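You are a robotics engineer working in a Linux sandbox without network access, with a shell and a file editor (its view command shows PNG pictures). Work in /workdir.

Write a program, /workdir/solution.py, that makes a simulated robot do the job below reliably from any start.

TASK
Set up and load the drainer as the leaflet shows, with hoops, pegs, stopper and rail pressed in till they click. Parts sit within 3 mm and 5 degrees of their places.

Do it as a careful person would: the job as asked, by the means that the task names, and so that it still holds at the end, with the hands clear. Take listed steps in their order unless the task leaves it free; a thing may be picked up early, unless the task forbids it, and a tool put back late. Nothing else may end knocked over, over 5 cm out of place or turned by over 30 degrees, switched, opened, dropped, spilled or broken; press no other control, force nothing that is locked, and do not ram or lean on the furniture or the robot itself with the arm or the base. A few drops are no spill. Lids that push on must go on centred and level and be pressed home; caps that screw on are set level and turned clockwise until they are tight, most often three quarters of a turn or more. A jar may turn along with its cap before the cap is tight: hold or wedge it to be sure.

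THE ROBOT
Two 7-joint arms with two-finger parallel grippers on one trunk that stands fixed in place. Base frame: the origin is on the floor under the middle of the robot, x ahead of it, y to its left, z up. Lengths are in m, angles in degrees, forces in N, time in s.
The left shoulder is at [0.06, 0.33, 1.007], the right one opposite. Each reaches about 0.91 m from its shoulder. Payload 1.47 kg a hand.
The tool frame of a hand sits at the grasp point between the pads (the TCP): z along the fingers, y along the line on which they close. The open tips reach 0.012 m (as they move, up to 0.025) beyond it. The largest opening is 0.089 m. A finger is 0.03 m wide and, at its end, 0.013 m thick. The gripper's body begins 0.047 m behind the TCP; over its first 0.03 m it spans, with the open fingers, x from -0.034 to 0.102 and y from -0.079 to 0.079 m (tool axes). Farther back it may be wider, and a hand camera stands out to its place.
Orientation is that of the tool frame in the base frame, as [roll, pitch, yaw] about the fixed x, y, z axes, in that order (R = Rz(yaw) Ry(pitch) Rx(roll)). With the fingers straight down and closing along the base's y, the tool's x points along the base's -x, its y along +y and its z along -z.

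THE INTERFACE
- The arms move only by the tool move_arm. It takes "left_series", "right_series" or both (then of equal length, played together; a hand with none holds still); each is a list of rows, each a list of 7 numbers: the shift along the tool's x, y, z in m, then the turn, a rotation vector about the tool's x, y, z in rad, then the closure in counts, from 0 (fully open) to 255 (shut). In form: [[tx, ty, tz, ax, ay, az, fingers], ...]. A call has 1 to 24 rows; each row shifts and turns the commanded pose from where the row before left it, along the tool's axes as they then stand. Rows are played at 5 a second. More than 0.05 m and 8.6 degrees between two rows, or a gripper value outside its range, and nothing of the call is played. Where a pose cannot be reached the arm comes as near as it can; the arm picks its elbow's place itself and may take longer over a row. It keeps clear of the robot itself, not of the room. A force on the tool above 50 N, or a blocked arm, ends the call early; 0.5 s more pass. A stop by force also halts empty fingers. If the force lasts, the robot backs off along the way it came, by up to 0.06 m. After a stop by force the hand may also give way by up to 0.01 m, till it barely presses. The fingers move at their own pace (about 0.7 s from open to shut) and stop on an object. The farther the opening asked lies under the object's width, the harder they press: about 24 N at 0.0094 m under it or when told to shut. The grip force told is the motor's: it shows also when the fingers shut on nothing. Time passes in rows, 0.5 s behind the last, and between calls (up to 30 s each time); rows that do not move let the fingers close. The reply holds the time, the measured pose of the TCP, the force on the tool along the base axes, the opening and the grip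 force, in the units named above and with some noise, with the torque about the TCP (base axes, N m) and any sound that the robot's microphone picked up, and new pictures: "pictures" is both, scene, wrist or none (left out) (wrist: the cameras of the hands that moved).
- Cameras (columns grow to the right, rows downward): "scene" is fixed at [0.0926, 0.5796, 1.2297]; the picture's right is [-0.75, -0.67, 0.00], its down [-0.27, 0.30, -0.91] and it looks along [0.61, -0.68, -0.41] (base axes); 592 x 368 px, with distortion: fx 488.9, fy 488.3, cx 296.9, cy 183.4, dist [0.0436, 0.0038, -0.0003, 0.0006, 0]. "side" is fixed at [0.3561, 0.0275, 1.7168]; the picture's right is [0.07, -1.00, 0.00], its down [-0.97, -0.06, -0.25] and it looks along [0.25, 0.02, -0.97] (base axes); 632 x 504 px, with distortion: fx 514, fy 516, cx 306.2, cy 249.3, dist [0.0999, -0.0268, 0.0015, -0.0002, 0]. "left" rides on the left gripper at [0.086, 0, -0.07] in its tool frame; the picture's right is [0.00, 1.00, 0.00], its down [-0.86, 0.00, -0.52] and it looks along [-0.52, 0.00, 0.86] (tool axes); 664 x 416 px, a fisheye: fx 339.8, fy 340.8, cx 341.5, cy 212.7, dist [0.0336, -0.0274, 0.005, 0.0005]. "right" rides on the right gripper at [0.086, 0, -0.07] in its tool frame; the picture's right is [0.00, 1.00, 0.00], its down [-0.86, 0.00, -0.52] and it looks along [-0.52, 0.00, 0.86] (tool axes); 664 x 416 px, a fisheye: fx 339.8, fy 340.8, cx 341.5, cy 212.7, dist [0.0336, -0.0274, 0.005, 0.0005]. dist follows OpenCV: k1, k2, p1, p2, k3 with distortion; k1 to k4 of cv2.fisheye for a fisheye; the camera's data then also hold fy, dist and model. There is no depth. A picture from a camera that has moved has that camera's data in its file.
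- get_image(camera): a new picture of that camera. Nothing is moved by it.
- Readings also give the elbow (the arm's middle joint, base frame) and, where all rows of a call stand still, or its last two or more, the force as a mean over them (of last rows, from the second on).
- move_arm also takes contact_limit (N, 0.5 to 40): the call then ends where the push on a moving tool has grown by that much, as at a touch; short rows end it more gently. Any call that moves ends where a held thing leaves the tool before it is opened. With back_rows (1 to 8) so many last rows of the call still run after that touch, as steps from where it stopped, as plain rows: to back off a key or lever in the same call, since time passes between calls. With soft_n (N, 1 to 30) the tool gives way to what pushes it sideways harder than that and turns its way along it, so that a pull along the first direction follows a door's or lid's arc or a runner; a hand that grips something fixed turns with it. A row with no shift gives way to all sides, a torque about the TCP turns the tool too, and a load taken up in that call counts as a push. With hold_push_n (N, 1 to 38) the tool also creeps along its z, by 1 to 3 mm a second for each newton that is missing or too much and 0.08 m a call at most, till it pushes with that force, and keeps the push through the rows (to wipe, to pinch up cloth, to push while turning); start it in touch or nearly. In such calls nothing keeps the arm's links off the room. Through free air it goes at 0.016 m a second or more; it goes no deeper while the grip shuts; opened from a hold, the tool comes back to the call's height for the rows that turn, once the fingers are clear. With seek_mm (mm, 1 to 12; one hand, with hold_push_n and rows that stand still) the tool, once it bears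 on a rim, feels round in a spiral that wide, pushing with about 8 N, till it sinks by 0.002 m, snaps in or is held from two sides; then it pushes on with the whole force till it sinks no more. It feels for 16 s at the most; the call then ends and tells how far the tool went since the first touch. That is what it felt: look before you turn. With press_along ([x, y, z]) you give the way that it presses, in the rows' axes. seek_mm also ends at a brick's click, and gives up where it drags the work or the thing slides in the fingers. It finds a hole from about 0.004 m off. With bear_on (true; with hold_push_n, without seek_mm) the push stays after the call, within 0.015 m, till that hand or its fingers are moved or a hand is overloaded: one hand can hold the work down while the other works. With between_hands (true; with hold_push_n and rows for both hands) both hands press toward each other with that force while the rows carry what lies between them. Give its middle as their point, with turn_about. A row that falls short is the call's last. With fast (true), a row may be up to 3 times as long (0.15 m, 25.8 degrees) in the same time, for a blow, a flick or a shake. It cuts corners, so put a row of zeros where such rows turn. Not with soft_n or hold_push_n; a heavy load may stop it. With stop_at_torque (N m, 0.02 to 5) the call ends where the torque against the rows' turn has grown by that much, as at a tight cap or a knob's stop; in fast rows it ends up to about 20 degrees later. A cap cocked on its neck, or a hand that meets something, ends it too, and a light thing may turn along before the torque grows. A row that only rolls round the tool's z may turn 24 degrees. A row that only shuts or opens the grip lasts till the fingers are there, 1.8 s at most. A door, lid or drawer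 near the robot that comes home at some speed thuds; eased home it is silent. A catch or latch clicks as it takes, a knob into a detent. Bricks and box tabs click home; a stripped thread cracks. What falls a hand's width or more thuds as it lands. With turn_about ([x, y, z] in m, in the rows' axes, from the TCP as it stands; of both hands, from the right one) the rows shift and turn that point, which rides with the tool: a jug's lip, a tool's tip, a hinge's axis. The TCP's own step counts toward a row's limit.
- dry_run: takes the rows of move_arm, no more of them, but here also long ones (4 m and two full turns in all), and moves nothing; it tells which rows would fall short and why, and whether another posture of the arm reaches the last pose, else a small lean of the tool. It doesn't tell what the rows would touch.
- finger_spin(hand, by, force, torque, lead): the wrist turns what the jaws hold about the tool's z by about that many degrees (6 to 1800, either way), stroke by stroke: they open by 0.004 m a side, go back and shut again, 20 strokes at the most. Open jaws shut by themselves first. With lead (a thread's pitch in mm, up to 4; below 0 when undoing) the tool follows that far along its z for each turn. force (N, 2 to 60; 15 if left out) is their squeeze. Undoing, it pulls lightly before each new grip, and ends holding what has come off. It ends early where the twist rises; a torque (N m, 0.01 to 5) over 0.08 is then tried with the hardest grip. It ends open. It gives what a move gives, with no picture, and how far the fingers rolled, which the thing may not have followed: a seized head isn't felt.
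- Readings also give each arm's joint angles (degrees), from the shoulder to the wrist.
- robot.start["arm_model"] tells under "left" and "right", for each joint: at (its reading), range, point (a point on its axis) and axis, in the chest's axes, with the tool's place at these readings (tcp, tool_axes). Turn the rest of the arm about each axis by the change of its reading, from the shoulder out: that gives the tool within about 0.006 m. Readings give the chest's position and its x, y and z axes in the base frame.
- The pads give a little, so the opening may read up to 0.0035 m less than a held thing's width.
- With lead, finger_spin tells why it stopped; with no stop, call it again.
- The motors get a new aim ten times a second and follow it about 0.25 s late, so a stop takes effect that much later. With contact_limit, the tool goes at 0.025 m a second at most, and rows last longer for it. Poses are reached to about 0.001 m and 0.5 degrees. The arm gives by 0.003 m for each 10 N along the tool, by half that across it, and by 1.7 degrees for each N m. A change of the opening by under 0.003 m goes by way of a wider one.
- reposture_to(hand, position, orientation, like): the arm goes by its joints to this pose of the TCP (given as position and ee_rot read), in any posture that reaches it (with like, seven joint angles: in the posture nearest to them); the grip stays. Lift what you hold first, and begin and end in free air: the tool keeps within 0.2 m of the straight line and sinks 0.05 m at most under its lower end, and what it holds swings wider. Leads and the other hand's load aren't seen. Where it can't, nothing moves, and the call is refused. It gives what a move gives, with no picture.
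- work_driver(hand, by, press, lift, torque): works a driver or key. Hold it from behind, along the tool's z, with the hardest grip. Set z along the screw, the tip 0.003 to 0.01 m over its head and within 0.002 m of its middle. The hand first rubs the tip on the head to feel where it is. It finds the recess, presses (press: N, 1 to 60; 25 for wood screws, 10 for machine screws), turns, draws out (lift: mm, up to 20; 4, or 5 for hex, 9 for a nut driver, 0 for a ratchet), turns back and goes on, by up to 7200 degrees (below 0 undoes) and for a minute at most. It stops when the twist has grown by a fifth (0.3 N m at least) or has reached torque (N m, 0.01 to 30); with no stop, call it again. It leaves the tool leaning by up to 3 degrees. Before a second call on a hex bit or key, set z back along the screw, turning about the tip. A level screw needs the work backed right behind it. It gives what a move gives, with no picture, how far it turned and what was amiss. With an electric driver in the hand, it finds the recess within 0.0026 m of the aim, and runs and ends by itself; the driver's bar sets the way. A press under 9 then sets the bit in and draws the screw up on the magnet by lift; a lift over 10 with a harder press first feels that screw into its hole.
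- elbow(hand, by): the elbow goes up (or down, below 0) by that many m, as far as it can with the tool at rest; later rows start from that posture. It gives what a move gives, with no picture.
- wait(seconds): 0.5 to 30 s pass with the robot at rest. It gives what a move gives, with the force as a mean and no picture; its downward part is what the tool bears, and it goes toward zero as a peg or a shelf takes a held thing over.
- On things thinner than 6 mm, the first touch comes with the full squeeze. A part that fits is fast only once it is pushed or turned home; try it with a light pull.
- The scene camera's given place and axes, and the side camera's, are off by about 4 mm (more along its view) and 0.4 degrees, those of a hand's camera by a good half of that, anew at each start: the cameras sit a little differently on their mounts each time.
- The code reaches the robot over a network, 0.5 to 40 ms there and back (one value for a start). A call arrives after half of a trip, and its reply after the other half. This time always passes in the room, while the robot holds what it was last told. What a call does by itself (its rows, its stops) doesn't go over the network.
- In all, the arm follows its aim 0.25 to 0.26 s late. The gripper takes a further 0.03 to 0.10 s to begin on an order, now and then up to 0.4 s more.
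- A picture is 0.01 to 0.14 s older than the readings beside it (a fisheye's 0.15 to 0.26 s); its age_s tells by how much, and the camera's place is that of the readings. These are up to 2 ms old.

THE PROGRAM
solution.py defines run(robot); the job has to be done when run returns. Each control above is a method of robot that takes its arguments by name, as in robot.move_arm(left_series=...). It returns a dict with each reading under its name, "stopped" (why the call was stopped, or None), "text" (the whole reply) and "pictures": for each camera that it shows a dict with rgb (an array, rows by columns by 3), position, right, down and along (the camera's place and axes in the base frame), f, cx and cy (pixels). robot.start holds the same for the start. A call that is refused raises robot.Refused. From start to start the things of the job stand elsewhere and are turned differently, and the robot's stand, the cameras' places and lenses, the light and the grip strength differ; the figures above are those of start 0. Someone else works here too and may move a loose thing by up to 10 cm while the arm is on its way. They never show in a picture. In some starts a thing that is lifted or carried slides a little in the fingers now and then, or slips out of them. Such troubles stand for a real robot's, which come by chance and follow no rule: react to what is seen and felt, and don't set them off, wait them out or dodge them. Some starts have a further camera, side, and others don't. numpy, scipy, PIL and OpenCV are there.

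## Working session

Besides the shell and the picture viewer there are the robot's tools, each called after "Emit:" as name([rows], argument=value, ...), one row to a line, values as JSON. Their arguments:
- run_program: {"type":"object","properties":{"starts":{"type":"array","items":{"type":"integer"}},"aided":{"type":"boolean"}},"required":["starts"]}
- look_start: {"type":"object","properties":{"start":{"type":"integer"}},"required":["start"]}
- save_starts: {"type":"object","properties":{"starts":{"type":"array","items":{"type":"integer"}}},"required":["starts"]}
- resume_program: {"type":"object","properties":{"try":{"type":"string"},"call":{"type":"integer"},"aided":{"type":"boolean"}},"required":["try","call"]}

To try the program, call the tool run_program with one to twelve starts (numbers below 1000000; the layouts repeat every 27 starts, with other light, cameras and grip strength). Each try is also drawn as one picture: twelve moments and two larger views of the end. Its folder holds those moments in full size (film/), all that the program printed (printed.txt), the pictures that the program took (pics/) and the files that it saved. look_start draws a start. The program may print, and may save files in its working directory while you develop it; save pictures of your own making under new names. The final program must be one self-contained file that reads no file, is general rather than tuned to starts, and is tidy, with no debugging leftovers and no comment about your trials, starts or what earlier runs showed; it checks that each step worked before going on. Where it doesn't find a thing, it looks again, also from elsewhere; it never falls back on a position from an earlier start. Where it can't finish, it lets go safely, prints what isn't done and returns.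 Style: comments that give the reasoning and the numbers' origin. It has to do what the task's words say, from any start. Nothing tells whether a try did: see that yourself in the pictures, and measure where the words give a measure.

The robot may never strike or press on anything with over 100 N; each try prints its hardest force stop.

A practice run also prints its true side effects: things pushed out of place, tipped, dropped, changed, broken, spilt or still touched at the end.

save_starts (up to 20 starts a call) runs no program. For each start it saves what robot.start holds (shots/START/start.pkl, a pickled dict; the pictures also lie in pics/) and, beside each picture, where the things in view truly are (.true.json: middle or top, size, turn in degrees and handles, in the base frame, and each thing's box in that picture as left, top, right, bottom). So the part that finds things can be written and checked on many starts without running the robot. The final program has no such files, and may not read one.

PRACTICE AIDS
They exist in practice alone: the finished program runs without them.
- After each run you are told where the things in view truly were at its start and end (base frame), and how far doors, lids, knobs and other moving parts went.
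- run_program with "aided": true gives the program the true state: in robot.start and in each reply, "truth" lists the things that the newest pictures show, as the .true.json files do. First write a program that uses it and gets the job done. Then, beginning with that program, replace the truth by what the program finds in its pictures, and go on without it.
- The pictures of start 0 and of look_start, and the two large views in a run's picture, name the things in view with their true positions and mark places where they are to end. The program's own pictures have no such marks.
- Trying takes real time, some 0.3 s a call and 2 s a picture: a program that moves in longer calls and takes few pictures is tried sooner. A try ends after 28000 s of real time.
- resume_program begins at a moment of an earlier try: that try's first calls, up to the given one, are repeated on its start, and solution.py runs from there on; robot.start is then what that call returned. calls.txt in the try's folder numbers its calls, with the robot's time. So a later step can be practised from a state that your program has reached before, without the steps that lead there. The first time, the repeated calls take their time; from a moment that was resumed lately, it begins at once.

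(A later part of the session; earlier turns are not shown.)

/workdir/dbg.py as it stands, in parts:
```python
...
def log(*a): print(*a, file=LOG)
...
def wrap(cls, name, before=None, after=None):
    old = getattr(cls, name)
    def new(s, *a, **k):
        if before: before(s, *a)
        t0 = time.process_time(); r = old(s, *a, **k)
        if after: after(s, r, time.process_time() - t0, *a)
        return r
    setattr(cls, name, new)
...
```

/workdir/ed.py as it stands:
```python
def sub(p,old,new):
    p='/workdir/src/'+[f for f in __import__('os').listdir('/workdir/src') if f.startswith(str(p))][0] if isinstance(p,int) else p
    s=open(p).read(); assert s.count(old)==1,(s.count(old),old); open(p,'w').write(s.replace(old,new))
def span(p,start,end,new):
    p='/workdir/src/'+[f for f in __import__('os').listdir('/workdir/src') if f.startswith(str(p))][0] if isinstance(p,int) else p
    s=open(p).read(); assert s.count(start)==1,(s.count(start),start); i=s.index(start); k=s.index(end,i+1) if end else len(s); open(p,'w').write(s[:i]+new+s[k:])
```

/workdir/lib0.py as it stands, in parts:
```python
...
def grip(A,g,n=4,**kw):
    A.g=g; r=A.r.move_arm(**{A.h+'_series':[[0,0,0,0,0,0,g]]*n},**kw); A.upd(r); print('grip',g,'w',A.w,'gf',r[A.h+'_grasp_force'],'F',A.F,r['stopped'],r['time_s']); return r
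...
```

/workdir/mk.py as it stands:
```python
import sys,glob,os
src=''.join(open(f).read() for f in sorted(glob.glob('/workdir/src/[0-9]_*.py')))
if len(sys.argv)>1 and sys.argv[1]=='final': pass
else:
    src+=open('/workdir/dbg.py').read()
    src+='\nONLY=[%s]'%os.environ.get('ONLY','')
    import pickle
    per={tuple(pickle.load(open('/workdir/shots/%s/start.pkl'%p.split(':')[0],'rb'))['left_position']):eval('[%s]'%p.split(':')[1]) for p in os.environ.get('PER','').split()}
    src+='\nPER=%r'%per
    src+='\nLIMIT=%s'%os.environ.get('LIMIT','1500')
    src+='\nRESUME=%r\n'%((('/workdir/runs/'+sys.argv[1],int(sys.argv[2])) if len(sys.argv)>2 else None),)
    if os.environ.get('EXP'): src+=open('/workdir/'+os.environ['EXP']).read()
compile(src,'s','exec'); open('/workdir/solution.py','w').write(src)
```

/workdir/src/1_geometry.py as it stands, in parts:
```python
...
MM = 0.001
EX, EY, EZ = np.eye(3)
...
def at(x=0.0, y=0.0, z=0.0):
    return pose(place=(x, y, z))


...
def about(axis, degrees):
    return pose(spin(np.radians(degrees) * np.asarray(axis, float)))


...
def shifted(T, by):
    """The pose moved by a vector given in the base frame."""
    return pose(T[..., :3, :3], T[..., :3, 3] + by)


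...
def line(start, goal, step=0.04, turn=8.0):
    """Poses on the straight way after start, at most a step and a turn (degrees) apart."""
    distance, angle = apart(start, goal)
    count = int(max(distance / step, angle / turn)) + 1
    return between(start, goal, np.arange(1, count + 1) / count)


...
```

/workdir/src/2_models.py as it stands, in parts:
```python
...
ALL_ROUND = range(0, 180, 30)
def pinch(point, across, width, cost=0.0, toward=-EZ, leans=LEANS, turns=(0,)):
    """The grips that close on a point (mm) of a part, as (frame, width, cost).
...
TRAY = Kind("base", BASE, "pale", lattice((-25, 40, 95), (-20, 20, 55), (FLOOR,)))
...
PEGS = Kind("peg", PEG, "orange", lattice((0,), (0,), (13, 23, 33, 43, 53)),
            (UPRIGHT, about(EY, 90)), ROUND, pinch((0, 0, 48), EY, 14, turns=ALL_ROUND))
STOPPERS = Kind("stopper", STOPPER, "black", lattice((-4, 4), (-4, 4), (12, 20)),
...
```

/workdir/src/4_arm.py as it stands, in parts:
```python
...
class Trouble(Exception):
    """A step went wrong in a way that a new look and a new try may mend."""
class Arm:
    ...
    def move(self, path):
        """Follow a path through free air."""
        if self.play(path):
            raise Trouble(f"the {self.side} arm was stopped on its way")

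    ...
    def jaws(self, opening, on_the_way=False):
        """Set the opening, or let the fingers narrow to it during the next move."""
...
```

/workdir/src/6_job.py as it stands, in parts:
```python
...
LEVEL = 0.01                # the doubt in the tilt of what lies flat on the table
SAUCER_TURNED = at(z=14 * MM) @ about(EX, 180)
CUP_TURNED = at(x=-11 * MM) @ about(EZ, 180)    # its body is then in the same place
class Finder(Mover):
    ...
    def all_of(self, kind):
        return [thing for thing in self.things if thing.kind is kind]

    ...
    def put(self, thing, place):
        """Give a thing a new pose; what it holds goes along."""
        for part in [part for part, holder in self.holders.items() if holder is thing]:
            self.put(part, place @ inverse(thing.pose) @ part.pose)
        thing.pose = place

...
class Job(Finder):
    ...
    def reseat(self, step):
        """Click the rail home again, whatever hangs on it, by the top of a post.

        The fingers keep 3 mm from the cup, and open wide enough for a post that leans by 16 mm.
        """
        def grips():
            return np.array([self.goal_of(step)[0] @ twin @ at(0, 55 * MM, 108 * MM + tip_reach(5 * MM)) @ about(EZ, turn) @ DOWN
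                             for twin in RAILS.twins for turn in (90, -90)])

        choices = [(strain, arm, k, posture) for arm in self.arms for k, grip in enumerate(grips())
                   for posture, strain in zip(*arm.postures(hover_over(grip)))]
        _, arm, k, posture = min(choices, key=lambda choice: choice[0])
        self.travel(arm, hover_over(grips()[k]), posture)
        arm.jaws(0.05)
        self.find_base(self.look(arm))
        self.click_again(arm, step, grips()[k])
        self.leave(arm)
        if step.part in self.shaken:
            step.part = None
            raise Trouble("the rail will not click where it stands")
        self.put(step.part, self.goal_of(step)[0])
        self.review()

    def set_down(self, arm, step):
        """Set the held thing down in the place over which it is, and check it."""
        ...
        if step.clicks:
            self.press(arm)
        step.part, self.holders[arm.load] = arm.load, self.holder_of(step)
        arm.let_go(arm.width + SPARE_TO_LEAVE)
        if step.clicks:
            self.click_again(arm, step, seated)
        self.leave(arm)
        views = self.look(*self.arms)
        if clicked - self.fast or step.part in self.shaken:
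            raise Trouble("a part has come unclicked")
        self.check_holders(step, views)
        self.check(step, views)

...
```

Emit:
run_program(starts=[0,2,9,22], aided=true)

```text
start 0: the program ran to its end; ended at 503 s after 213 calls; force stops 0; side effects: none; picture: runs/055_start0/film.png
truly, at the start (base frame, m): drainer base middle [0.701, -0.005, 0.767], turned -90.0 degrees; hooked cutlery cup middle [0.711, -0.283, 0.796], turned 17.0 degrees; cup divider middle [0.593, -0.141, 0.756], turned 25.0 degrees; saucer middle [0.716, 0.191, 0.813], turned -90.0 degrees; saucer middle [0.716, 0.256, 0.813], turned -90.0 degrees; amber tea glass middle [0.571, 0.185, 0.788], turned -90.0 degrees; amber tea glass middle [0.571, 0.275, 0.788], turned -90.0 degrees; saucer hoop middle [0.561, 0.105, 0.791], turned -90.0 degrees; saucer hoop middle [0.561, 0.06, 0.791], turned -90.0 degrees; saucer hoop middle [0.561, 0.015, 0.791], turned -90.0 degrees; orange peg middle [0.561, -0.035, 0.781], turned -90.0 degrees; orange peg middle [0.561, -0.08, 0.781], turned -90.0 degrees; black drain stopper middle [0.607, -0.322, 0.764], turned 60.0 degrees; steel rail middle [0.711, -0.19, 0.812], turned -90.0 degrees
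truly, at the end (base frame, m): drainer base middle [0.701, -0.005, 0.767], turned -90.0 degrees; hooked cutlery cup middle [0.711, -0.283, 0.796], turned 17.0 degrees; cup divider middle [0.593, -0.141, 0.756], turned 25.0 degrees; saucer middle [0.716, 0.191, 0.813], turned -90.0 degrees; saucer middle [0.716, 0.256, 0.813], turned -90.0 degrees; amber tea glass middle [0.571, 0.185, 0.788], turned -90.0 degrees; amber tea glass middle [0.571, 0.275, 0.788], turned -90.0 degrees; saucer hoop middle [0.561, 0.105, 0.791], turned -90.0 degrees; saucer hoop middle [0.701, 0.075, 0.799], turned -89.0 degrees; saucer hoop middle [0.701, 0.105, 0.799], turned -90.0 degrees; orange peg middle [0.736, -0.013, 0.789], turned -90.0 degrees; orange peg middle [0.666, -0.013, 0.789], turned 88.0 degrees; black drain stopper middle [0.607, -0.322, 0.764], turned 60.0 degrees; steel rail middle [0.716, -0.122, 0.82], turned -90.0 degrees; red checked tea towel middle [0.69, 0.488, 0.759]; yellow dish cloth middle [0.746, -0.464, 0.762]
hoop: the hoop has left the left hand
peg: the peg has left the left hand
rail: the rail has left the right hand
The drainer is set up and loaded.

start 2: the program ran to its end; ended at 492 s after 215 calls; force stops 0; side effects: none; picture: runs/055_start2/film.png
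truly, at the start (base frame, m): drainer base middle [0.701, 0.045, 0.767], turned -90.0 degrees; hooked cutlery cup middle [0.686, -0.226, 0.796], turned 32.0 degrees; cup divider middle [0.597, -0.166, 0.756], turned -177.0 degrees; saucer middle [0.716, 0.241, 0.813], turned -90.0 degrees; saucer middle [0.716, 0.306, 0.813], turned -89.0 degrees; amber tea glass middle [0.571, 0.235, 0.788], turned -90.0 degrees; amber tea glass middle [0.571, 0.325, 0.788], turned -90.0 degrees; saucer hoop middle [0.561, 0.155, 0.791], turned -90.0 degrees; saucer hoop middle [0.561, 0.11, 0.791], turned -90.0 degrees; saucer hoop middle [0.561, 0.065, 0.791], turned -90.0 degrees; orange peg middle [0.561, 0.015, 0.781], turned -90.0 degrees; orange peg middle [0.561, -0.03, 0.781], turned -90.0 degrees; black drain stopper middle [0.635, 0.203, 0.764], turned -173.0 degrees; steel rail middle [0.711, -0.14, 0.812], turned -90.0 degrees; brown parts board middle [0.656, 0.045, 0.778], turned -90.0 degrees; red checked tea towel middle [0.69, 0.538, 0.759]
truly, at the end (base frame, m): drainer base middle [0.701, 0.045, 0.767], turned -90.0 degrees; hooked cutlery cup middle [0.686, -0.226, 0.796], turned 32.0 degrees; cup divider middle [0.597, -0.166, 0.756], turned -177.0 degrees; saucer middle [0.716, 0.241, 0.813], turned -90.0 degrees; saucer middle [0.716, 0.306, 0.813], turned -89.0 degrees; amber tea glass middle [0.571, 0.235, 0.788], turned -90.0 degrees; amber tea glass middle [0.571, 0.325, 0.788], turned -90.0 degrees; saucer hoop middle [0.561, 0.155, 0.791], turned -90.0 degrees; saucer hoop middle [0.701, 0.125, 0.799], turned -90.0 degrees; saucer hoop middle [0.701, 0.155, 0.799], turned -90.0 degrees; orange peg middle [0.666, 0.037, 0.789], turned -90.0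 degrees; orange peg middle [0.736, 0.037, 0.789], turned -63.0 degrees; black drain stopper middle [0.635, 0.203, 0.764], turned -173.0 degrees; steel rail middle [0.716, -0.072, 0.82], turned -90.0 degrees; red checked tea towel middle [0.69, 0.538, 0.759]; yellow dish cloth middle [0.746, -0.414, 0.762]
hoop: the hoop has left the left hand
peg: the peg has left the left hand
rail: the rail has left the right hand
The drainer is set up and loaded.

start 9: the program ran to its end; ended at 444 s after 188 calls; force stops 0; side effects: none; picture: runs/055_start9/film.png
truly, at the start (base frame, m): drainer base middle [0.701, -0.005, 0.767], turned -90.0 degrees; hooked cutlery cup middle [0.662, -0.301, 0.796], turned 79.0 degrees; cup divider middle [0.58, -0.168, 0.756], turned -156.0 degrees; saucer middle [0.716, 0.191, 0.813], turned -90.0 degrees; saucer middle [0.716, 0.256, 0.813], turned -90.0 degrees; amber tea glass middle [0.571, 0.185, 0.788], turned -90.0 degrees; amber tea glass middle [0.571, 0.275, 0.788], turned -90.0 degrees; saucer hoop middle [0.561, 0.105, 0.791], turned -90.0 degrees; saucer hoop middle [0.561, 0.06, 0.791], turned -90.0 degrees; saucer hoop middle [0.561, 0.015, 0.791], turned -90.0 degrees; orange peg middle [0.561, -0.035, 0.781], turned -90.0 degrees; orange peg middle [0.561, -0.08, 0.781], turned -90.0 degrees; black drain stopper middle [0.531, -0.07, 0.764], turned -174.0 degrees; steel rail middle [0.711, -0.19, 0.812], turned -90.0 degrees; brown parts board middle [0.656, -0.005, 0.778], turned -90.0 degrees; yellow dish cloth middle [0.746, -0.464, 0.762]
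truly, at the end (base frame, m): drainer base middle [0.701, -0.005, 0.767], turned -90.0 degrees; hooked cutlery cup middle [0.662, -0.301, 0.796], turned 79.0 degrees; cup divider middle [0.58, -0.168, 0.756], turned -156.0 degrees; saucer middle [0.716, 0.191, 0.813], turned -90.0 degrees; saucer middle [0.716, 0.256, 0.813], turned -90.0 degrees; amber tea glass middle [0.571, 0.185, 0.788], turned -90.0 degrees; amber tea glass middle [0.571, 0.275, 0.788], turned -90.0 degrees; saucer hoop middle [0.561, 0.105, 0.791], turned -90.0 degrees; saucer hoop middle [0.701, 0.075, 0.799], turned -90.0 degrees; saucer hoop middle [0.701, 0.105, 0.799], turned -90.0 degrees; orange peg middle [0.666, -0.013, 0.789], turned -89.0 degrees; orange peg middle [0.736, -0.013, 0.789], turned -57.0 degrees; black drain stopper middle [0.531, -0.07, 0.764], turned -174.0 degrees; steel rail middle [0.716, -0.122, 0.82], turned -90.0 degrees; red checked tea towel middle [0.69, 0.488, 0.759]; yellow dish cloth middle [0.746, -0.464, 0.762]
hoop: the hoop has left the left hand
rail: the rail has left the right hand
The drainer is set up and loaded.

start 22: the program ran to its end; ended at 1101 s after 685 calls; force stops 0; side effects: none; picture: runs/055_start22/film.png
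truly, at the start (base frame, m): drainer base middle [0.701, -0.005, 0.767], turned -90.0 degrees; hooked cutlery cup middle [0.685, -0.281, 0.796], turned 163.0 degrees; cup divider middle [0.542, -0.179, 0.756], turned -146.0 degrees; saucer middle [0.716, 0.191, 0.813], turned -90.0 degrees; saucer middle [0.716, 0.256, 0.813], turned -90.0 degrees; amber tea glass middle [0.571, 0.185, 0.788], turned -90.0 degrees; amber tea glass middle [0.571, 0.275, 0.788], turned -90.0 degrees; saucer hoop middle [0.561, 0.105, 0.791], turned -90.0 degrees; saucer hoop middle [0.561, 0.06, 0.791], turned -90.0 degrees; saucer hoop middle [0.561, 0.015, 0.791], turned -90.0 degrees; orange peg middle [0.561, -0.035, 0.781], turned -90.0 degrees; orange peg middle [0.561, -0.08, 0.781], turned -90.0 degrees; black drain stopper middle [0.621, -0.251, 0.764], turned 178.0 degrees; steel rail middle [0.711, -0.19, 0.812], turned -90.0 degrees; brown parts board middle [0.656, -0.005, 0.778], turned -90.0 degrees
truly, at the end (base frame, m): drainer base middle [0.702, -0.005, 0.767], turned -90.0 degrees; hooked cutlery cup middle [0.685, -0.281, 0.796], turned 163.0 degrees; cup divider middle [0.596, -0.166, 0.756], turned -180.0 degrees; saucer middle [0.716, 0.191, 0.813], turned -90.0 degrees; saucer middle [0.716, 0.256, 0.813], turned -90.0 degrees; amber tea glass middle [0.571, 0.185, 0.788], turned -90.0 degrees; amber tea glass middle [0.571, 0.275, 0.788], turned -90.0 degrees; saucer hoop middle [0.561, 0.105, 0.791], turned -90.0 degrees; saucer hoop middle [0.702, 0.075, 0.799], turned -90.0 degrees; saucer hoop middle [0.702, 0.105, 0.799], turned -91.0 degrees; orange peg middle [0.736, -0.013, 0.789], turned -90.0 degrees; orange peg middle [0.667, -0.013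, 0.789], turned 122.0 degrees; black drain stopper middle [0.621, -0.251, 0.764], turned 178.0 degrees; steel rail middle [0.711, -0.19, 0.812], turned -90.0 degrees; red checked tea towel middle [0.69, 0.488, 0.759]; yellow dish cloth middle [0.746, -0.464, 0.762]
hoop: the hoop has left the left hand
peg: the peg has left the left hand
peg: no grip on the peg was within reach
peg: the peg has shifted
peg: a part has come unclicked
peg: a part has come unclicked
peg: a part has come unclicked
peg: a part has come unclicked
peg: a part has come unclicked
peg: a part has come unclicked
peg: a part has come unclicked
peg: a part has come unclicked
Not done: peg, rail
```

```bash
cd /workdir; grep -n "DROP" runs/055_start22/log.txt; awk '/DROP peg/{f=1} f' runs/055_start22/log.txt | grep -v "^  #.* c3.0 " | cut -c1-200 | sed -n 1,150p | grep -v "^  #.* n1  p\|^  #.* n2  p.* $" | head -110
```

```text
47:   DROP hoop 11.673546340156854 [-0.39  2.49]
160:   DROP peg 22.323191292957514 [-1.03  2.59]
   DROP peg 22.323191292957514 [-1.03  2.59]
  #110 t258 l n3  p[557.2 -72.5 845.8] e[-0.6  0.9 -0.3] a[-0.1  0.3 -0.3] F[0 0 0] w14.0  
>> peg: the peg has left the left hand
  #116 t271 l n15  p[ 472.2 -108.4  889.8] e[-0.3  0.9 -0.2] a[ 0.   0.3 -0.2] F[0 0 1] w88.7  
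  #118 t279 l n23  p[ 421.3  420.5 1050.9] e[1.3 0.5 0.8] a[ 0.   0.3 -0.3] F[0 0 0] w88.7  
  #119 t282 r reposture_to n0  p[ 447.9  -47.8 1049.9]  F[ 0  0 -1] w88.9  
  #120 t284 r n9  p[519.6   6.1 882.8] e[-0.1  0.4 -0.2] a[-0.2 -0.  -0.1] F[ 0  1 -1] w88.9  
   admit peg [0.73 0.73 0.   0.   0.  ] [ 534.4 -128.4  759. ] err[ 0.4 -0.4  0. ] tilt 89.4/90
== step 2 peg call 121 t285
   fetch peg left cost 0.2 w14+12 z[ 0.29 -0.18 -0.94] x[ 0.81 -0.47  0.34]
  #122 t295 r n17  p[ 422.2 -419.5 1048. ] e[ 2.2  0.5 -2. ] a[0.2 0.1 0.2] F[0 0 1] w88.9  
  #123 t299 l n17  p[548.3 -26.1 881.1] e[-1.7  2.5  1. ] a[ 0.1  0.1 -0.3] F[0 0 0] w25.8  
      fit peg match 0.89 tint 0.81 n[4] moved [-0.1  0.2  0. ] 0.1deg err[-0.3 -0.3 -0.7] tilt 0.5/0 cpu 0.2
  #129 t306 l n3  p[557.2 -33.1 822.4] e[ 0.1 -0.3 -1.2] a[ 0.1  0.3 -0.3] F[0 0 0] w14.0  
   tales [('h0 h2', 0.0), ('h0 r0', 7.4), ('h1 h2', 8.6), ('h0 h1', 9.4)] 7
  #130 t309 l n11  p[731.7  -9.9 847.3] e[-0.2  0.7 -1.1] a[ 0.  -0.  -0.2] F[ 1  0 -1] w14.0  
  #131 t316 r reposture_to n0  p[ 420.4 -420.2 1050. ]  F[-1  0  0] w88.9  
  #132 t319 r n14  p[ 625.  -148.3  899.9] e[ 1.1 -0.1  0.3] a[-0.  -0.2  0.1] F[0 0 0] w88.9  
   watch [-0.14 -0.24  0.1 ] cpu 1.5
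      fit peg match 0.80 tint 0.65 n[5, 4] moved [ 0.3 -0.2  0.6] 0.1deg err[-0.4 -0.6  0.2] tilt 0.1/1 cpu 0.2
      fit base match 0.76 tint 0.69 n[150, 136] moved [-0.  -0.4  0.1] 0.1deg err[ 0.  -0.4  0.7] tilt 0.0/0 cpu 0.4
   aim peg True [-0.   0.  15.1]
  #139 t329 l n19 c2.5 p[731.9 -10.6 820.3]  F[0 0 1] w14.0 TOUCH17 
   land peg True [0.1 0.3 0.9]
  #140 t330 l n12 c13 p[731.8 -10.8 819. ]  F[0 0 2] w14.0 TOUCH6 heard: snap
   suspects {'r0': 5.0, 'h0': 3.5, 'p0': 0.0, 's0': 7.0, 'h2': 4.5, 'p1': 5.2}
   tales [('h0 h2 p0', 0.0), ('h0 p0 r0', 7.4), ('h0 h2 r0', 8.0), ('h0 h2 p1', 8.2)] 11
   press True
  #142 t333 l n5  p[725.6  -5.4 886.9] e[ 2.   1.2 -0.7] a[ 0.2  0.4 -0.1] F[0 0 1] w20.7  
      fit base match 0.76 tint 0.67 n[168, 134] moved [-0.1  0.2  0.2] 0.1deg err[-0.1  0.1  0.8] tilt 0.0/0 cpu 0.7
      fit peg match 0.79 tint 0.64 n[4, 6] moved [ 0.3 -0.2 -0.2] 0.0deg err[ 0.3 -0.2  0.4] tilt 0.0/0 cpu 0.0
   locate peg True 0.0 mm 0.0 deg
== step 3 peg call 143 t334
   plan peg 5.8 cpu 4
   plan peg None cpu 4
   plan peg None cpu 5
   plan peg None cpu 5
   plan peg None cpu 4
   plan divider 4.7 cpu 4
   fetch divider right cost 4.7 w37+12 z[ 0.02  0.01 -1.  ] x[-0.55  0.83 -0.  ]
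  #144 t367 r n13  p[ 420.  -418.9 1051.2] e[-0.   1.1  1.3] a[-0.1 -0.3 -0. ] F[0 0 0] w48.5  
  #145 t373 r reposture_to n0  p[ 519.3 -190.3 1050.2]  F[ 0  1 -1] w48.5  
  #146 t376 r n10  p[ 544.2 -183.8  849.4] e[ 0.6 -0.3  0.4] a[-0.1  0.1 -0.1] F[0 0 0] w48.5  
      fit divider match 0.94 tint 0.54 n[18] moved [ 0.4  0.4 -0.1] 0.4deg err[0.6 0.3 1.3] tilt 86.7/87 cpu 0.1
  #153 t384 r n3  p[ 544.4 -182.4  788.8] e[-0.4  0.3 -0.1] a[0.1 0.1 0.1] F[1 0 0] w36.8  
  #154 t389 l n18  p[ 420.8  422.3 1051.8] e[0.8 2.3 1.8] a[-0.1  0.5 -0.3] F[ 1  0 -1] w20.7  
  #155 t392 r n14  p[ 595.9 -170.5  801.9] e[-0.6  0.   0.4] a[0.2 0.1 0.3] F[0 0 0] w36.8  
  #156 t396 l reposture_to n0  p[ 419.9  419.  1050.2]  F[0 0 0] w20.7  
  #157 t401 l n22  p[ 415.5 -267.7  836.8] e[-0.  -0.2  1.1] a[0.1 0.  0.2] F[0 0 1] w20.7  
   watch [-0.26 -0.18  0.05] cpu 1.9
      fit divider match 0.88 tint 0.53 n[5, 15] moved [ 0.5  0.5 -0. ] 0.5deg err[0.6 0.7 0.7] tilt 86.4/87 cpu 0.2
  #163 t407 r n11 c2.5 p[ 595.9 -170.   778. ]  F[0 0 0] w36.8 TOUCH5 
  #165 t410 r n5  p[ 595.9 -169.9  847.6] e[ 0.1 -0.3 -0.4] a[-0. -0.  0.] F[ 0 -1  0] w44.2  
>> peg: no grip on the peg was within reach
== step 3 peg call 165 t410
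   fetch peg right cost 3.7 w14+12 z[ 0.46  0.03 -0.89] x[-0.65  0.69 -0.31]
  #166 t418 l n21  p[ 419.2  418.8 1054.6] e[-0.8 -1.3  4.6] a[0.1 0.  0.1] F[1 0 0] w20.7  
  #167 t422 l reposture_to n0  p[ 420.5  419.6 1050.4]  F[ 0  0 -1] w20.7  
  #168 t425 r n13  p[ 498.9 -116.2  846.1] e[0.7 1.2 0.1] a[-0.3  0.  -0.2] F[ 0  1 -1] w25.9  
      fit peg match 0.92 tint 0.82 n[9] moved [ 6.9 10.   0.7] 2.2deg err[-0.8  1.6  0.8] tilt 87.4/90 cpu 0.1
>> peg: the peg has shifted
== step 3 peg call 169 t426
   plan peg None cpu 4
   plan peg None cpu 5
   plan peg None cpu 4
   fetch peg right cost 4.7 w14+12 z[ 0.43  0.05 -0.9 ] x[-0.67  0.69 -0.28]
  #170 t457 r n5  p[ 505.7 -108.8  848.7] e[ 0.3  0.  -1.2] a[-0.4 -0.4 -0.4] F[0 0 0] w25.9  
      fit peg match 0.91 tint 0.93 n[9] moved [-0.1 -0.1  0. ] 0.1deg err[-0.9  1.5  0.8] tilt 87.3/90 cpu 0.2
  #177 t466 r n3  p[ 517.3 -108.9  792.3] e[ 0.8 -1.5 -0.4] a[0. 0. 0.] F[-1  1  0] w13.8  
   tales [('h0 h2 p0', 0.0), ('h0 p0 r0', 7.4), ('h0 h2 r0', 8.0), ('h1 h2 p0', 8.6)] 11
  #178 t472 r n24  p[642.  -28.4 851.6] e[ 0.5 -0.7 -0.7] a[0.1 0.1 0.1] F[ 0  0 -1] w13.8  
  #179 t473 r n3  p[647.9 -24.3 844.2] e[ 0.2 -0.7 -0.6] a[ 0.1  0.2 -0.1] F[-1 -2  0] w13.8  
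  #180 t479 l n18  p[596.5 150.8 912.8] e[-0.4  2.5  1.2] a[0.1 0.1 0.1] F[0 0 1] w20.7  
   watch [-0.07  0.27  0.1 ] cpu 1.2
      fit peg match 0.80 tint 0.51 n[6, 5] moved [2.  1.1 0.4] 1.2deg err[ 0.1 -0.9  1.5] tilt 1.1/179 cpu 0.7
      fit base match 0.77 tint 0.59 n[107, 137] moved [ 0.5 -0.6  0. ] 0.2deg err[ 0.5 -0.6  0.7] tilt 0.0/0 cpu 0.4
   aim peg True [-0.9  0.5 15.1]
  #187 t488 r n19 c2.5 p[646.  -24.2 818.2]  F[ 0 -1  1] w13.8 TOUCH15 
   land peg True [-0.5 -0.   1.3]
  #188 t490 r n12 c13 p[646.5 -23.8 817.7]  F[-1  1  1] w13.8 TOUCH6 
   press False
  #195 t497 r n12 c13 p[647.7 -23.  818.3]  F[0 0 2] w13.8 TOUCH7 
   press False
  #199 t502 r n12 c13 p[646.9 -24.  817.7]  F[2 0 1] w13.9 TOUCH6 
   press False
  #205 t508 r n12 c13 p[646.2 -24.8 817. ]  F[1 0 1] w14.0 TOUCH7 
   press False
  #211 t515 r n12 c13 p[648.5 -23.5 817.3]  F[0 0 0] w14.1 TOUCH7 
   press False
  #217 t521 r n12 c13 p[648.1 -23.2 816.7]  F[ 0 -1  2] w14.3 TOUCH7 
   press False
  #221 t526 r n12 c13 p[647.4 -23.8 817.9]  F[1 0 2] w13.9 TOUCH7 
   press False
  #223 t529 r n5  p[623.8 -37.5 869.3] e[-1.6 -1.1 -1.6] a[-0.6  0.3  0.4] F[1 0 0] w20.7  
>> peg: a part has come unclicked
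== step 3 peg call 224 t529
   fetch peg right cost 0.0 w14+12 z[ 0.15 -0.09 -0.98] x[ 0.85 -0.5   0.18]
  #225 t535 r n21  p[658.8 -10.2 887.9] e[-1.4 -0.4 -1.8] a[-0.4  0.3  0.4] F[ 0 -1  0] w20.7  
      fit peg match 0.86 tint 0.68 n[5] moved [-0.6 -0.3  0. ] 0.1deg err[-0.6 -0.5 -0.9] tilt 0.2/180 cpu 0.2
  #233 t545 r n3  p[662.2 -13.  831.3] e[-1.1 -0.7 -0.8] a[ 0.2  0.  -0.1] F[-1 -1  0] w14.2  
  #234 t546 r n5  p[663.8 -12.8 848.4] e[-0.8 -0.5 -1.2] a[ 0.  -0.1 -0.3] F[0 1 0] w14.2  
   watch [-0.07  0.27  0.1 ] cpu 0.8
      fit peg match 0.73 tint 0.59 n[5, 6] moved [-0.2  0.1  0. ] 0.3deg err[-0.8  0.5 -1.5] tilt 0.2/179 cpu 0.9
      fit base match 0.79 tint 0.64 n[105, 158] moved [ 0.1 -0.3 -0.2] 0.2deg err[ 0.2 -0.5  0.5] tilt 0.0/0 cpu 0.6
   aim peg True [-0.3  0.7 15.2]
  #241 t557 r n19 c2.5 p[664.9 -12.2 820.1]  F[0 0 1] w14.2 TOUCH18 
   land peg True [-0.1  0.1 -1.4]
  #242 t559 r n12 c13 p[665.2 -11.9 819.9]  F[-2  0  2] w14.2 TOUCH6 
   press False
```

```bash
cd /workdir && cat > e4.py <<'E'
from ed import *
sub(2, '''ROUND, pinch((0, 0, 48), EY, 14, turns=ALL_ROUND))''', '''ROUND,
            pinch((0, 0, 48), EY, 14, turns=ALL_ROUND) + pinch((0, 0, 10), EY, 14, 2, toward=EZ, turns=ALL_ROUND))''')
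sub(6, '''        if clicked - self.fast or step.part in self.shaken:
''', '''        if step.part in self.shaken:
            if step.kind is PEGS:       # its ends look alike, but only its foot clicks
                del self.holders[step.part]
                step.part.pose = step.part.pose @ PEG_TURNED
            raise Trouble(f"the {step.kind.name} has not clicked")
        if clicked - self.fast:
''')
sub(6, '''SAUCER_TURNED = at''', '''PEG_TURNED = at(z=57.7 * MM) @ about(EX, 180)
SAUCER_TURNED = at''')
E
python3 e4.py; cat > x91.py <<'E'

DROPS = 'peg saucer glass'
_dropped = collections.Counter()
def _drop(job, r, dt, thing, grip):
    name = thing.kind.name
    _rng = np.random.default_rng(int(job.robot.t * 1000))
    if name in DROPS and _dropped[name] < 1:
        _dropped[name] += 1
        arm = grip.arm
        h = _rng.uniform(10, 35); d = _rng.normal(0, 2, 2) * (name != 'saucer')
        log('   DROP', name, h, d)
        arm.move(line(arm.aim, shifted(arm.aim, np.r_[d, h] * MM), 0.01))
        arm.load = None; arm.jaws(arm.width + 0.012); arm.load = thing
        arm.jaws(0)
wrap(Job, 'fetch', after=_drop)
E
PER="22:3,4,11 9:3,4,11 2:0,1,9 0:3,4 5:0,1,9,4" EXP=x91.py LIMIT=800 python3 mk.py
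```

```text
(no output)
```

Emit:
run_program(starts=[22,9,2,0,5], aided=true)

```text
start 22: the program ran to its end; ended at 423 s after 171 calls; force stops 0; side effects: none; picture: runs/056_start22/film.png
truly, at the start (base frame, m): drainer base middle [0.701, -0.005, 0.767], turned -90.0 degrees; hooked cutlery cup middle [0.685, -0.281, 0.796], turned 163.0 degrees; cup divider middle [0.542, -0.179, 0.756], turned -146.0 degrees; saucer middle [0.716, 0.191, 0.813], turned -90.0 degrees; saucer middle [0.716, 0.256, 0.813], turned -90.0 degrees; amber tea glass middle [0.571, 0.185, 0.788], turned -90.0 degrees; amber tea glass middle [0.571, 0.275, 0.788], turned -90.0 degrees; saucer hoop middle [0.561, 0.105, 0.791], turned -90.0 degrees; saucer hoop middle [0.561, 0.06, 0.791], turned -90.0 degrees; saucer hoop middle [0.561, 0.015, 0.791], turned -90.0 degrees; orange peg middle [0.561, -0.035, 0.781], turned -90.0 degrees; orange peg middle [0.561, -0.08, 0.781], turned -90.0 degrees; black drain stopper middle [0.621, -0.251, 0.764], turned 178.0 degrees; steel rail middle [0.711, -0.19, 0.812], turned -90.0 degrees; brown parts board middle [0.656, -0.005, 0.778], turned -90.0 degrees
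truly, at the end (base frame, m): drainer base middle [0.7, -0.006, 0.767], turned -90.0 degrees; hooked cutlery cup middle [0.685, -0.281, 0.796], turned 163.0 degrees; cup divider middle [0.542, -0.179, 0.756], turned -146.0 degrees; saucer middle [0.716, 0.191, 0.813], turned -90.0 degrees; saucer middle [0.716, 0.256, 0.813], turned -90.0 degrees; amber tea glass middle [0.736, -0.013, 0.796], turned -115.0 degrees; amber tea glass middle [0.571, 0.275, 0.788], turned -90.0 degrees; saucer hoop middle [0.561, 0.105, 0.791], turned -90.0 degrees; saucer hoop middle [0.561, 0.06, 0.791], turned -90.0 degrees; saucer hoop middle [0.561, 0.015, 0.791], turned -90.0 degrees; orange peg middle [0.665, -0.014, 0.789], turned -90.0 degrees; orange peg middle [0.735, -0.014, 0.789], turned -56.0 degrees; black drain stopper middle [0.621, -0.251, 0.764], turned 178.0 degrees; steel rail middle [0.711, -0.19, 0.812], turned -90.0 degrees; red checked tea towel middle [0.69, 0.488, 0.759]; yellow dish cloth middle [0.746, -0.464, 0.762]
peg: the peg has left the left hand
glass: the glass has left the right hand
glass: the glass does not sit in its place
The drainer is set up and loaded.

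start 9: the program ran to its end; ended at 350 s after 144 calls; force stops 0; side effects: none; picture: runs/056_start9/film.png
truly, at the start (base frame, m): drainer base middle [0.701, -0.005, 0.767], turned -90.0 degrees; hooked cutlery cup middle [0.662, -0.301, 0.796], turned 79.0 degrees; cup divider middle [0.58, -0.168, 0.756], turned -156.0 degrees; saucer middle [0.716, 0.191, 0.813], turned -90.0 degrees; saucer middle [0.716, 0.256, 0.813], turned -90.0 degrees; amber tea glass middle [0.571, 0.185, 0.788], turned -90.0 degrees; amber tea glass middle [0.571, 0.275, 0.788], turned -90.0 degrees; saucer hoop middle [0.561, 0.105, 0.791], turned -90.0 degrees; saucer hoop middle [0.561, 0.06, 0.791], turned -90.0 degrees; saucer hoop middle [0.561, 0.015, 0.791], turned -90.0 degrees; orange peg middle [0.561, -0.035, 0.781], turned -90.0 degrees; orange peg middle [0.561, -0.08, 0.781], turned -90.0 degrees; black drain stopper middle [0.531, -0.07, 0.764], turned -174.0 degrees; steel rail middle [0.711, -0.19, 0.812], turned -90.0 degrees; brown parts board middle [0.656, -0.005, 0.778], turned -90.0 degrees; yellow dish cloth middle [0.746, -0.464, 0.762]
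truly, at the end (base frame, m): drainer base middle [0.701, -0.005, 0.767], turned -90.0 degrees; hooked cutlery cup middle [0.662, -0.301, 0.796], turned 79.0 degrees; cup divider middle [0.58, -0.168, 0.756], turned -156.0 degrees; saucer middle [0.716, 0.191, 0.813], turned -90.0 degrees; saucer middle [0.716, 0.256, 0.813], turned -90.0 degrees; amber tea glass middle [0.737, -0.012, 0.796], turned -118.0 degrees; amber tea glass middle [0.571, 0.275, 0.788], turned -90.0 degrees; saucer hoop middle [0.561, 0.105, 0.791], turned -90.0 degrees; saucer hoop middle [0.561, 0.06, 0.791], turned -90.0 degrees; saucer hoop middle [0.561, 0.015, 0.791], turned -90.0 degrees; orange peg middle [0.666, -0.013, 0.789], turned -59.0 degrees; orange peg middle [0.736, -0.013, 0.789], turned -55.0 degrees; black drain stopper middle [0.531, -0.07, 0.764], turned -174.0 degrees; steel rail middle [0.711, -0.19, 0.812], turned -90.0 degrees; red checked tea towel middle [0.69, 0.488, 0.759]; yellow dish cloth middle [0.746, -0.464, 0.762]
peg: the peg has left the left hand
glass: the glass has left the right hand
The drainer is set up and loaded.

start 2: the program ran to its end; ended at 317 s after 133 calls; force stops 0; side effects: none; picture: runs/056_start2/film.png
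truly, at the start (base frame, m): drainer base middle [0.701, 0.045, 0.767], turned -90.0 degrees; hooked cutlery cup middle [0.686, -0.226, 0.796], turned 32.0 degrees; cup divider middle [0.597, -0.166, 0.756], turned -177.0 degrees; saucer middle [0.716, 0.241, 0.813], turned -90.0 degrees; saucer middle [0.716, 0.306, 0.813], turned -89.0 degrees; amber tea glass middle [0.571, 0.235, 0.788], turned -90.0 degrees; amber tea glass middle [0.571, 0.325, 0.788], turned -90.0 degrees; saucer hoop middle [0.561, 0.155, 0.791], turned -90.0 degrees; saucer hoop middle [0.561, 0.11, 0.791], turned -90.0 degrees; saucer hoop middle [0.561, 0.065, 0.791], turned -90.0 degrees; orange peg middle [0.561, 0.015, 0.781], turned -90.0 degrees; orange peg middle [0.561, -0.03, 0.781], turned -90.0 degrees; black drain stopper middle [0.635, 0.203, 0.764], turned -173.0 degrees; steel rail middle [0.711, -0.14, 0.812], turned -90.0 degrees; brown parts board middle [0.656, 0.045, 0.778], turned -90.0 degrees; red checked tea towel middle [0.69, 0.538, 0.759]
truly, at the end (base frame, m): drainer base middle [0.701, 0.045, 0.767], turned -90.0 degrees; hooked cutlery cup middle [0.686, -0.226, 0.796], turned 32.0 degrees; cup divider middle [0.597, -0.166, 0.756], turned -177.0 degrees; saucer middle [0.701, 0.142, 0.833], turned -46.0 degrees; saucer middle [0.716, 0.306, 0.813], turned -89.0 degrees; amber tea glass middle [0.571, 0.235, 0.788], turned -90.0 degrees; amber tea glass middle [0.571, 0.325, 0.788], turned -90.0 degrees; saucer hoop middle [0.561, 0.155, 0.791], turned -90.0 degrees; saucer hoop middle [0.701, 0.125, 0.799], turned -90.0 degrees; saucer hoop middle [0.701, 0.155, 0.799], turned -90.0 degrees; orange peg middle [0.561, 0.015, 0.781], turned -90.0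 degrees; orange peg middle [0.561, -0.03, 0.781], turned -90.0 degrees; black drain stopper middle [0.635, 0.203, 0.764], turned -173.0 degrees; steel rail middle [0.711, -0.14, 0.812], turned -90.0 degrees; red checked tea towel middle [0.69, 0.538, 0.759]; yellow dish cloth middle [0.746, -0.414, 0.762]
saucer: the saucer has left the left hand
The drainer is set up and loaded.

start 0: the program ran to its end; ended at 250 s after 99 calls; force stops 0; side effects: none; picture: runs/056_start0/film.png
truly, at the start (base frame, m): drainer base middle [0.701, -0.005, 0.767], turned -90.0 degrees; hooked cutlery cup middle [0.711, -0.283, 0.796], turned 17.0 degrees; cup divider middle [0.593, -0.141, 0.756], turned 25.0 degrees; saucer middle [0.716, 0.191, 0.813], turned -90.0 degrees; saucer middle [0.716, 0.256, 0.813], turned -90.0 degrees; amber tea glass middle [0.571, 0.185, 0.788], turned -90.0 degrees; amber tea glass middle [0.571, 0.275, 0.788], turned -90.0 degrees; saucer hoop middle [0.561, 0.105, 0.791], turned -90.0 degrees; saucer hoop middle [0.561, 0.06, 0.791], turned -90.0 degrees; saucer hoop middle [0.561, 0.015, 0.791], turned -90.0 degrees; orange peg middle [0.561, -0.035, 0.781], turned -90.0 degrees; orange peg middle [0.561, -0.08, 0.781], turned -90.0 degrees; black drain stopper middle [0.607, -0.322, 0.764], turned 60.0 degrees; steel rail middle [0.711, -0.19, 0.812], turned -90.0 degrees
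truly, at the end (base frame, m): drainer base middle [0.701, -0.005, 0.767], turned -90.0 degrees; hooked cutlery cup middle [0.711, -0.283, 0.796], turned 17.0 degrees; cup divider middle [0.593, -0.141, 0.756], turned 25.0 degrees; saucer middle [0.716, 0.191, 0.813], turned -90.0 degrees; saucer middle [0.716, 0.256, 0.813], turned -90.0 degrees; amber tea glass middle [0.571, 0.185, 0.788], turned -90.0 degrees; amber tea glass middle [0.571, 0.275, 0.788], turned -90.0 degrees; saucer hoop middle [0.561, 0.105, 0.791], turned -90.0 degrees; saucer hoop middle [0.561, 0.06, 0.791], turned -90.0 degrees; saucer hoop middle [0.561, 0.015, 0.791], turned -90.0 degrees; orange peg middle [0.666, -0.013, 0.789], turned -90.0 degrees; orange peg middle [0.736, -0.013, 0.789], turned -130.0 degrees; black drain stopper middle [0.607, -0.322, 0.764], turned 60.0 degrees; steel rail middle [0.711, -0.19, 0.812], turned -90.0 degrees; red checked tea towel middle [0.69, 0.488, 0.759]; yellow dish cloth middle [0.746, -0.464, 0.762]
peg: the peg has left the left hand
The drainer is set up and loaded.

start 5: the program ran to its end; ended at 414 s after 179 calls; force stops 0; side effects: none; picture: runs/056_start5/film.png
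truly, at the start (base frame, m): drainer base middle [0.701, -0.055, 0.767], turned -90.0 degrees; hooked cutlery cup middle [0.623, -0.302, 0.796], turned -175.0 degrees; cup divider middle [0.544, -0.328, 0.756], turned 55.0 degrees; saucer middle [0.716, 0.141, 0.813], turned -90.0 degrees; saucer middle [0.716, 0.206, 0.813], turned -90.0 degrees; amber tea glass middle [0.571, 0.135, 0.788], turned -90.0 degrees; amber tea glass middle [0.571, 0.225, 0.788], turned -90.0 degrees; saucer hoop middle [0.561, 0.055, 0.791], turned -90.0 degrees; saucer hoop middle [0.561, 0.01, 0.791], turned -90.0 degrees; saucer hoop middle [0.561, -0.035, 0.791], turned -90.0 degrees; orange peg middle [0.561, -0.085, 0.781], turned -90.0 degrees; orange peg middle [0.561, -0.13, 0.781], turned -90.0 degrees; black drain stopper middle [0.773, -0.294, 0.764], turned -155.0 degrees; steel rail middle [0.711, -0.24, 0.812], turned -90.0 degrees; brown parts board middle [0.656, -0.055, 0.778], turned -90.0 degrees; yellow dish cloth middle [0.746, -0.514, 0.762]
truly, at the end (base frame, m): drainer base middle [0.701, -0.055, 0.767], turned -90.0 degrees; hooked cutlery cup middle [0.623, -0.302, 0.796], turned -175.0 degrees; cup divider middle [0.544, -0.328, 0.756], turned 55.0 degrees; saucer middle [0.701, 0.042, 0.833], turned -13.0 degrees; saucer middle [0.716, 0.206, 0.813], turned -90.0 degrees; amber tea glass middle [0.571, 0.135, 0.788], turned -90.0 degrees; amber tea glass middle [0.571, 0.225, 0.788], turned -90.0 degrees; saucer hoop middle [0.561, 0.055, 0.791], turned -90.0 degrees; saucer hoop middle [0.701, 0.025, 0.799], turned -90.0 degrees; saucer hoop middle [0.701, 0.055, 0.799], turned -90.0 degrees; orange peg middle [0.666, -0.063, 0.789], turned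 -94.0 degrees; orange peg middle [0.561, -0.13, 0.781], turned -90.0 degrees; black drain stopper middle [0.773, -0.294, 0.764], turned -155.0 degrees; steel rail middle [0.711, -0.24, 0.812], turned -90.0 degrees; red checked tea towel middle [0.69, 0.438, 0.759]; yellow dish cloth middle [0.746, -0.514, 0.762]
saucer: the saucer has left the left hand
peg: the peg has left the right hand
The drainer is set up and loaded.
```

```bash
cd /workdir && cat runs/0[345]*/printed.txt | grep -v "is set up" | sed 's/^[a-z]*: //' | sort | uniq -c | sort -rn | head -30; cat > x92.py <<'E'

def _after_survey(job, r, dt):
    if len(job.steps) == 1:
        for peg in job.all_of(PEGS): peg.pose = peg.pose @ PEG_TURNED
wrap(Finder, 'survey', after=_after_survey)
_moved = []
def _shove(job, step):
    if len(job.steps) > 1 and job.steps.index(step) == 1 and not _moved:
        _moved.append(1); base = job.all_of(TRAY)[0]
        k = 1 if len(job.steps) == 2 else -2.5
        job.put(base, base.pose @ at(0.02 * k, 0.008 * k) @ about(EZ, 6 * k))
wrap(Job, 'do', _shove)
E
PER="0:3 2:0,1 9:3,4,5" EXP=x92.py LIMIT=700 python3 mk.py
```

```text
     30 a part has come unclicked
     16 the right arm did not get where it was sent
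     16 no grip on the stopper is within reach
     15 the divider has unclicked a part
     13 no grip on the divider is within reach
      8 no grip on the saucer was within reach
      6 the rail will not click where it stands
      6 the peg has left the left hand
      5 the rail will not go into its place
      5 the rail has shifted
      5 the left arm did not get where it was sent
      5 Not done: hoop, hoop, hoop, peg, peg, stopper, rail, cup, divider, saucer, saucer, glass, glass
      4 there is no way to carry the divider
      4 the hoop has left the left hand
      4 the hand met something on its way to the saucer
      4 the cup has unclicked a part
      4 Not done: saucer, glass, glass
      3 the saucer has unclicked a part
      3 the saucer does not sit in its place
      3 the rail has left the right hand
      3 the left arm finds no way
      3 the glass has left the right hand
      3 the glass does not sit in its place
      3 the fingers did not close well on the saucer
      3 the divider was not where it had been
      3 the divider has left the right hand
      3 in place, 1.4 mm and 0.3 degrees off
      3 Not done: saucer, saucer
      2 the saucer has shifted
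      2 the saucer has left the left hand
```

Emit:
run_program(starts=[0,2,9], aided=true)

```text
start 0: the program ran to its end; ended at 306 s after 90 calls; force stops 0; side effects: none; picture: runs/057_start0/film.png
truly, at the start (base frame, m): drainer base middle [0.701, -0.005, 0.767], turned -90.0 degrees; hooked cutlery cup middle [0.711, -0.283, 0.796], turned 17.0 degrees; cup divider middle [0.593, -0.141, 0.756], turned 25.0 degrees; saucer middle [0.716, 0.191, 0.813], turned -90.0 degrees; saucer middle [0.716, 0.256, 0.813], turned -90.0 degrees; amber tea glass middle [0.571, 0.185, 0.788], turned -90.0 degrees; amber tea glass middle [0.571, 0.275, 0.788], turned -90.0 degrees; saucer hoop middle [0.561, 0.105, 0.791], turned -90.0 degrees; saucer hoop middle [0.561, 0.06, 0.791], turned -90.0 degrees; saucer hoop middle [0.561, 0.015, 0.791], turned -90.0 degrees; orange peg middle [0.561, -0.035, 0.781], turned -90.0 degrees; orange peg middle [0.561, -0.08, 0.781], turned -90.0 degrees; black drain stopper middle [0.607, -0.322, 0.764], turned 60.0 degrees; steel rail middle [0.711, -0.19, 0.812], turned -90.0 degrees
truly, at the end (base frame, m): drainer base middle [0.701, -0.005, 0.767], turned -90.0 degrees; hooked cutlery cup middle [0.711, -0.283, 0.796], turned 17.0 degrees; cup divider middle [0.593, -0.141, 0.756], turned 25.0 degrees; saucer middle [0.716, 0.191, 0.813], turned -90.0 degrees; saucer middle [0.716, 0.256, 0.813], turned -90.0 degrees; amber tea glass middle [0.571, 0.185, 0.788], turned -90.0 degrees; amber tea glass middle [0.571, 0.275, 0.788], turned -90.0 degrees; saucer hoop middle [0.561, 0.105, 0.791], turned -90.0 degrees; saucer hoop middle [0.561, 0.06, 0.791], turned -90.0 degrees; saucer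 hoop middle [0.561, 0.015, 0.791], turned -90.0 degrees; orange peg middle [0.561, -0.035, 0.781], turned -90.0 degrees; orange peg middle [0.736, -0.013, 0.789], turned -91.0 degrees; black drain stopper middle [0.607, -0.322, 0.764], turned 60.0 degrees; steel rail middle [0.711, -0.19, 0.812], turned -90.0 degrees; red checked tea towel middle [0.69, 0.488, 0.759]; yellow dish cloth middle [0.746, -0.464, 0.762]
peg: the hand met something on its way to the divider
peg: the hand met something on its way to the divider
peg: no grip on the peg was within reach
The drainer is set up and loaded.

start 2: the program ran to its end; ended at 274 s after 103 calls; force stops 0; side effects: none; picture: runs/057_start2/film.png
truly, at the start (base frame, m): drainer base middle [0.701, 0.045, 0.767], turned -90.0 degrees; hooked cutlery cup middle [0.686, -0.226, 0.796], turned 32.0 degrees; cup divider middle [0.597, -0.166, 0.756], turned -177.0 degrees; saucer middle [0.716, 0.241, 0.813], turned -90.0 degrees; saucer middle [0.716, 0.306, 0.813], turned -89.0 degrees; amber tea glass middle [0.571, 0.235, 0.788], turned -90.0 degrees; amber tea glass middle [0.571, 0.325, 0.788], turned -90.0 degrees; saucer hoop middle [0.561, 0.155, 0.791], turned -90.0 degrees; saucer hoop middle [0.561, 0.11, 0.791], turned -90.0 degrees; saucer hoop middle [0.561, 0.065, 0.791], turned -90.0 degrees; orange peg middle [0.561, 0.015, 0.781], turned -90.0 degrees; orange peg middle [0.561, -0.03, 0.781], turned -90.0 degrees; black drain stopper middle [0.635, 0.203, 0.764], turned -173.0 degrees; steel rail middle [0.711, -0.14, 0.812], turned -90.0 degrees; brown parts board middle [0.656, 0.045, 0.778], turned -90.0 degrees; red checked tea towel middle [0.69, 0.538,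 0.759]
truly, at the end (base frame, m): drainer base middle [0.701, 0.045, 0.767], turned -90.0 degrees; hooked cutlery cup middle [0.686, -0.226, 0.796], turned 32.0 degrees; cup divider middle [0.597, -0.166, 0.756], turned -177.0 degrees; saucer middle [0.716, 0.241, 0.813], turned -90.0 degrees; saucer middle [0.716, 0.306, 0.813], turned -89.0 degrees; amber tea glass middle [0.571, 0.235, 0.788], turned -90.0 degrees; amber tea glass middle [0.571, 0.325, 0.788], turned -90.0 degrees; saucer hoop middle [0.561, 0.155, 0.791], turned -90.0 degrees; saucer hoop middle [0.701, 0.125, 0.799], turned -90.0 degrees; saucer hoop middle [0.701, 0.155, 0.799], turned -90.0 degrees; orange peg middle [0.561, 0.015, 0.781], turned -90.0 degrees; orange peg middle [0.561, -0.03, 0.781], turned -90.0 degrees; black drain stopper middle [0.635, 0.203, 0.764], turned -173.0 degrees; steel rail middle [0.711, -0.14, 0.812], turned -90.0 degrees; red checked tea towel middle [0.69, 0.538, 0.759]; yellow dish cloth middle [0.746, -0.414, 0.762]
hoop: the hoop will not go into its place
The drainer is set up and loaded.

start 9: the program ran to its end; ended at 282 s after 117 calls; force stops 0; side effects: none; picture: runs/057_start9/film.png
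truly, at the start (base frame, m): drainer base middle [0.701, -0.005, 0.767], turned -90.0 degrees; hooked cutlery cup middle [0.662, -0.301, 0.796], turned 79.0 degrees; cup divider middle [0.58, -0.168, 0.756], turned -156.0 degrees; saucer middle [0.716, 0.191, 0.813], turned -90.0 degrees; saucer middle [0.716, 0.256, 0.813], turned -90.0 degrees; amber tea glass middle [0.571, 0.185, 0.788], turned -90.0 degrees; amber tea glass middle [0.571, 0.275, 0.788], turned -90.0 degrees; saucer hoop middle [0.561, 0.105, 0.791], turned -90.0 degrees; saucer hoop middle [0.561, 0.06, 0.791], turned -90.0 degrees; saucer hoop middle [0.561, 0.015, 0.791], turned -90.0 degrees; orange peg middle [0.561, -0.035, 0.781], turned -90.0 degrees; orange peg middle [0.561, -0.08, 0.781], turned -90.0 degrees; black drain stopper middle [0.531, -0.07, 0.764], turned -174.0 degrees; steel rail middle [0.711, -0.19, 0.812], turned -90.0 degrees; brown parts board middle [0.656, -0.005, 0.778], turned -90.0 degrees; yellow dish cloth middle [0.746, -0.464, 0.762]
truly, at the end (base frame, m): drainer base middle [0.701, -0.005, 0.767], turned -90.0 degrees; hooked cutlery cup middle [0.662, -0.301, 0.796], turned 79.0 degrees; cup divider middle [0.58, -0.168, 0.756], turned -156.0 degrees; saucer middle [0.716, 0.191, 0.813], turned -90.0 degrees; saucer middle [0.716, 0.256, 0.813], turned -90.0 degrees; amber tea glass middle [0.571, 0.185, 0.788], turned -90.0 degrees; amber tea glass middle [0.571, 0.275, 0.788], turned -90.0 degrees; saucer hoop middle [0.561, 0.105, 0.791], turned -90.0 degrees; saucer hoop middle [0.561, 0.06, 0.791], turned -90.0 degrees; saucer hoop middle [0.561, 0.015, 0.791], turned -90.0 degrees; orange peg middle [0.666, -0.013, 0.789], turned -89.0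 degrees; orange peg middle [0.736, -0.013, 0.789], turned -60.0 degrees; black drain stopper middle [0.649, -0.08, 0.772], turned -174.0 degrees; steel rail middle [0.711, -0.19, 0.812], turned -90.0 degrees; red checked tea towel middle [0.69, 0.488, 0.759]; yellow dish cloth middle [0.746, -0.464, 0.762]
peg: the base was not where it had been
The drainer is set up and loaded.
```

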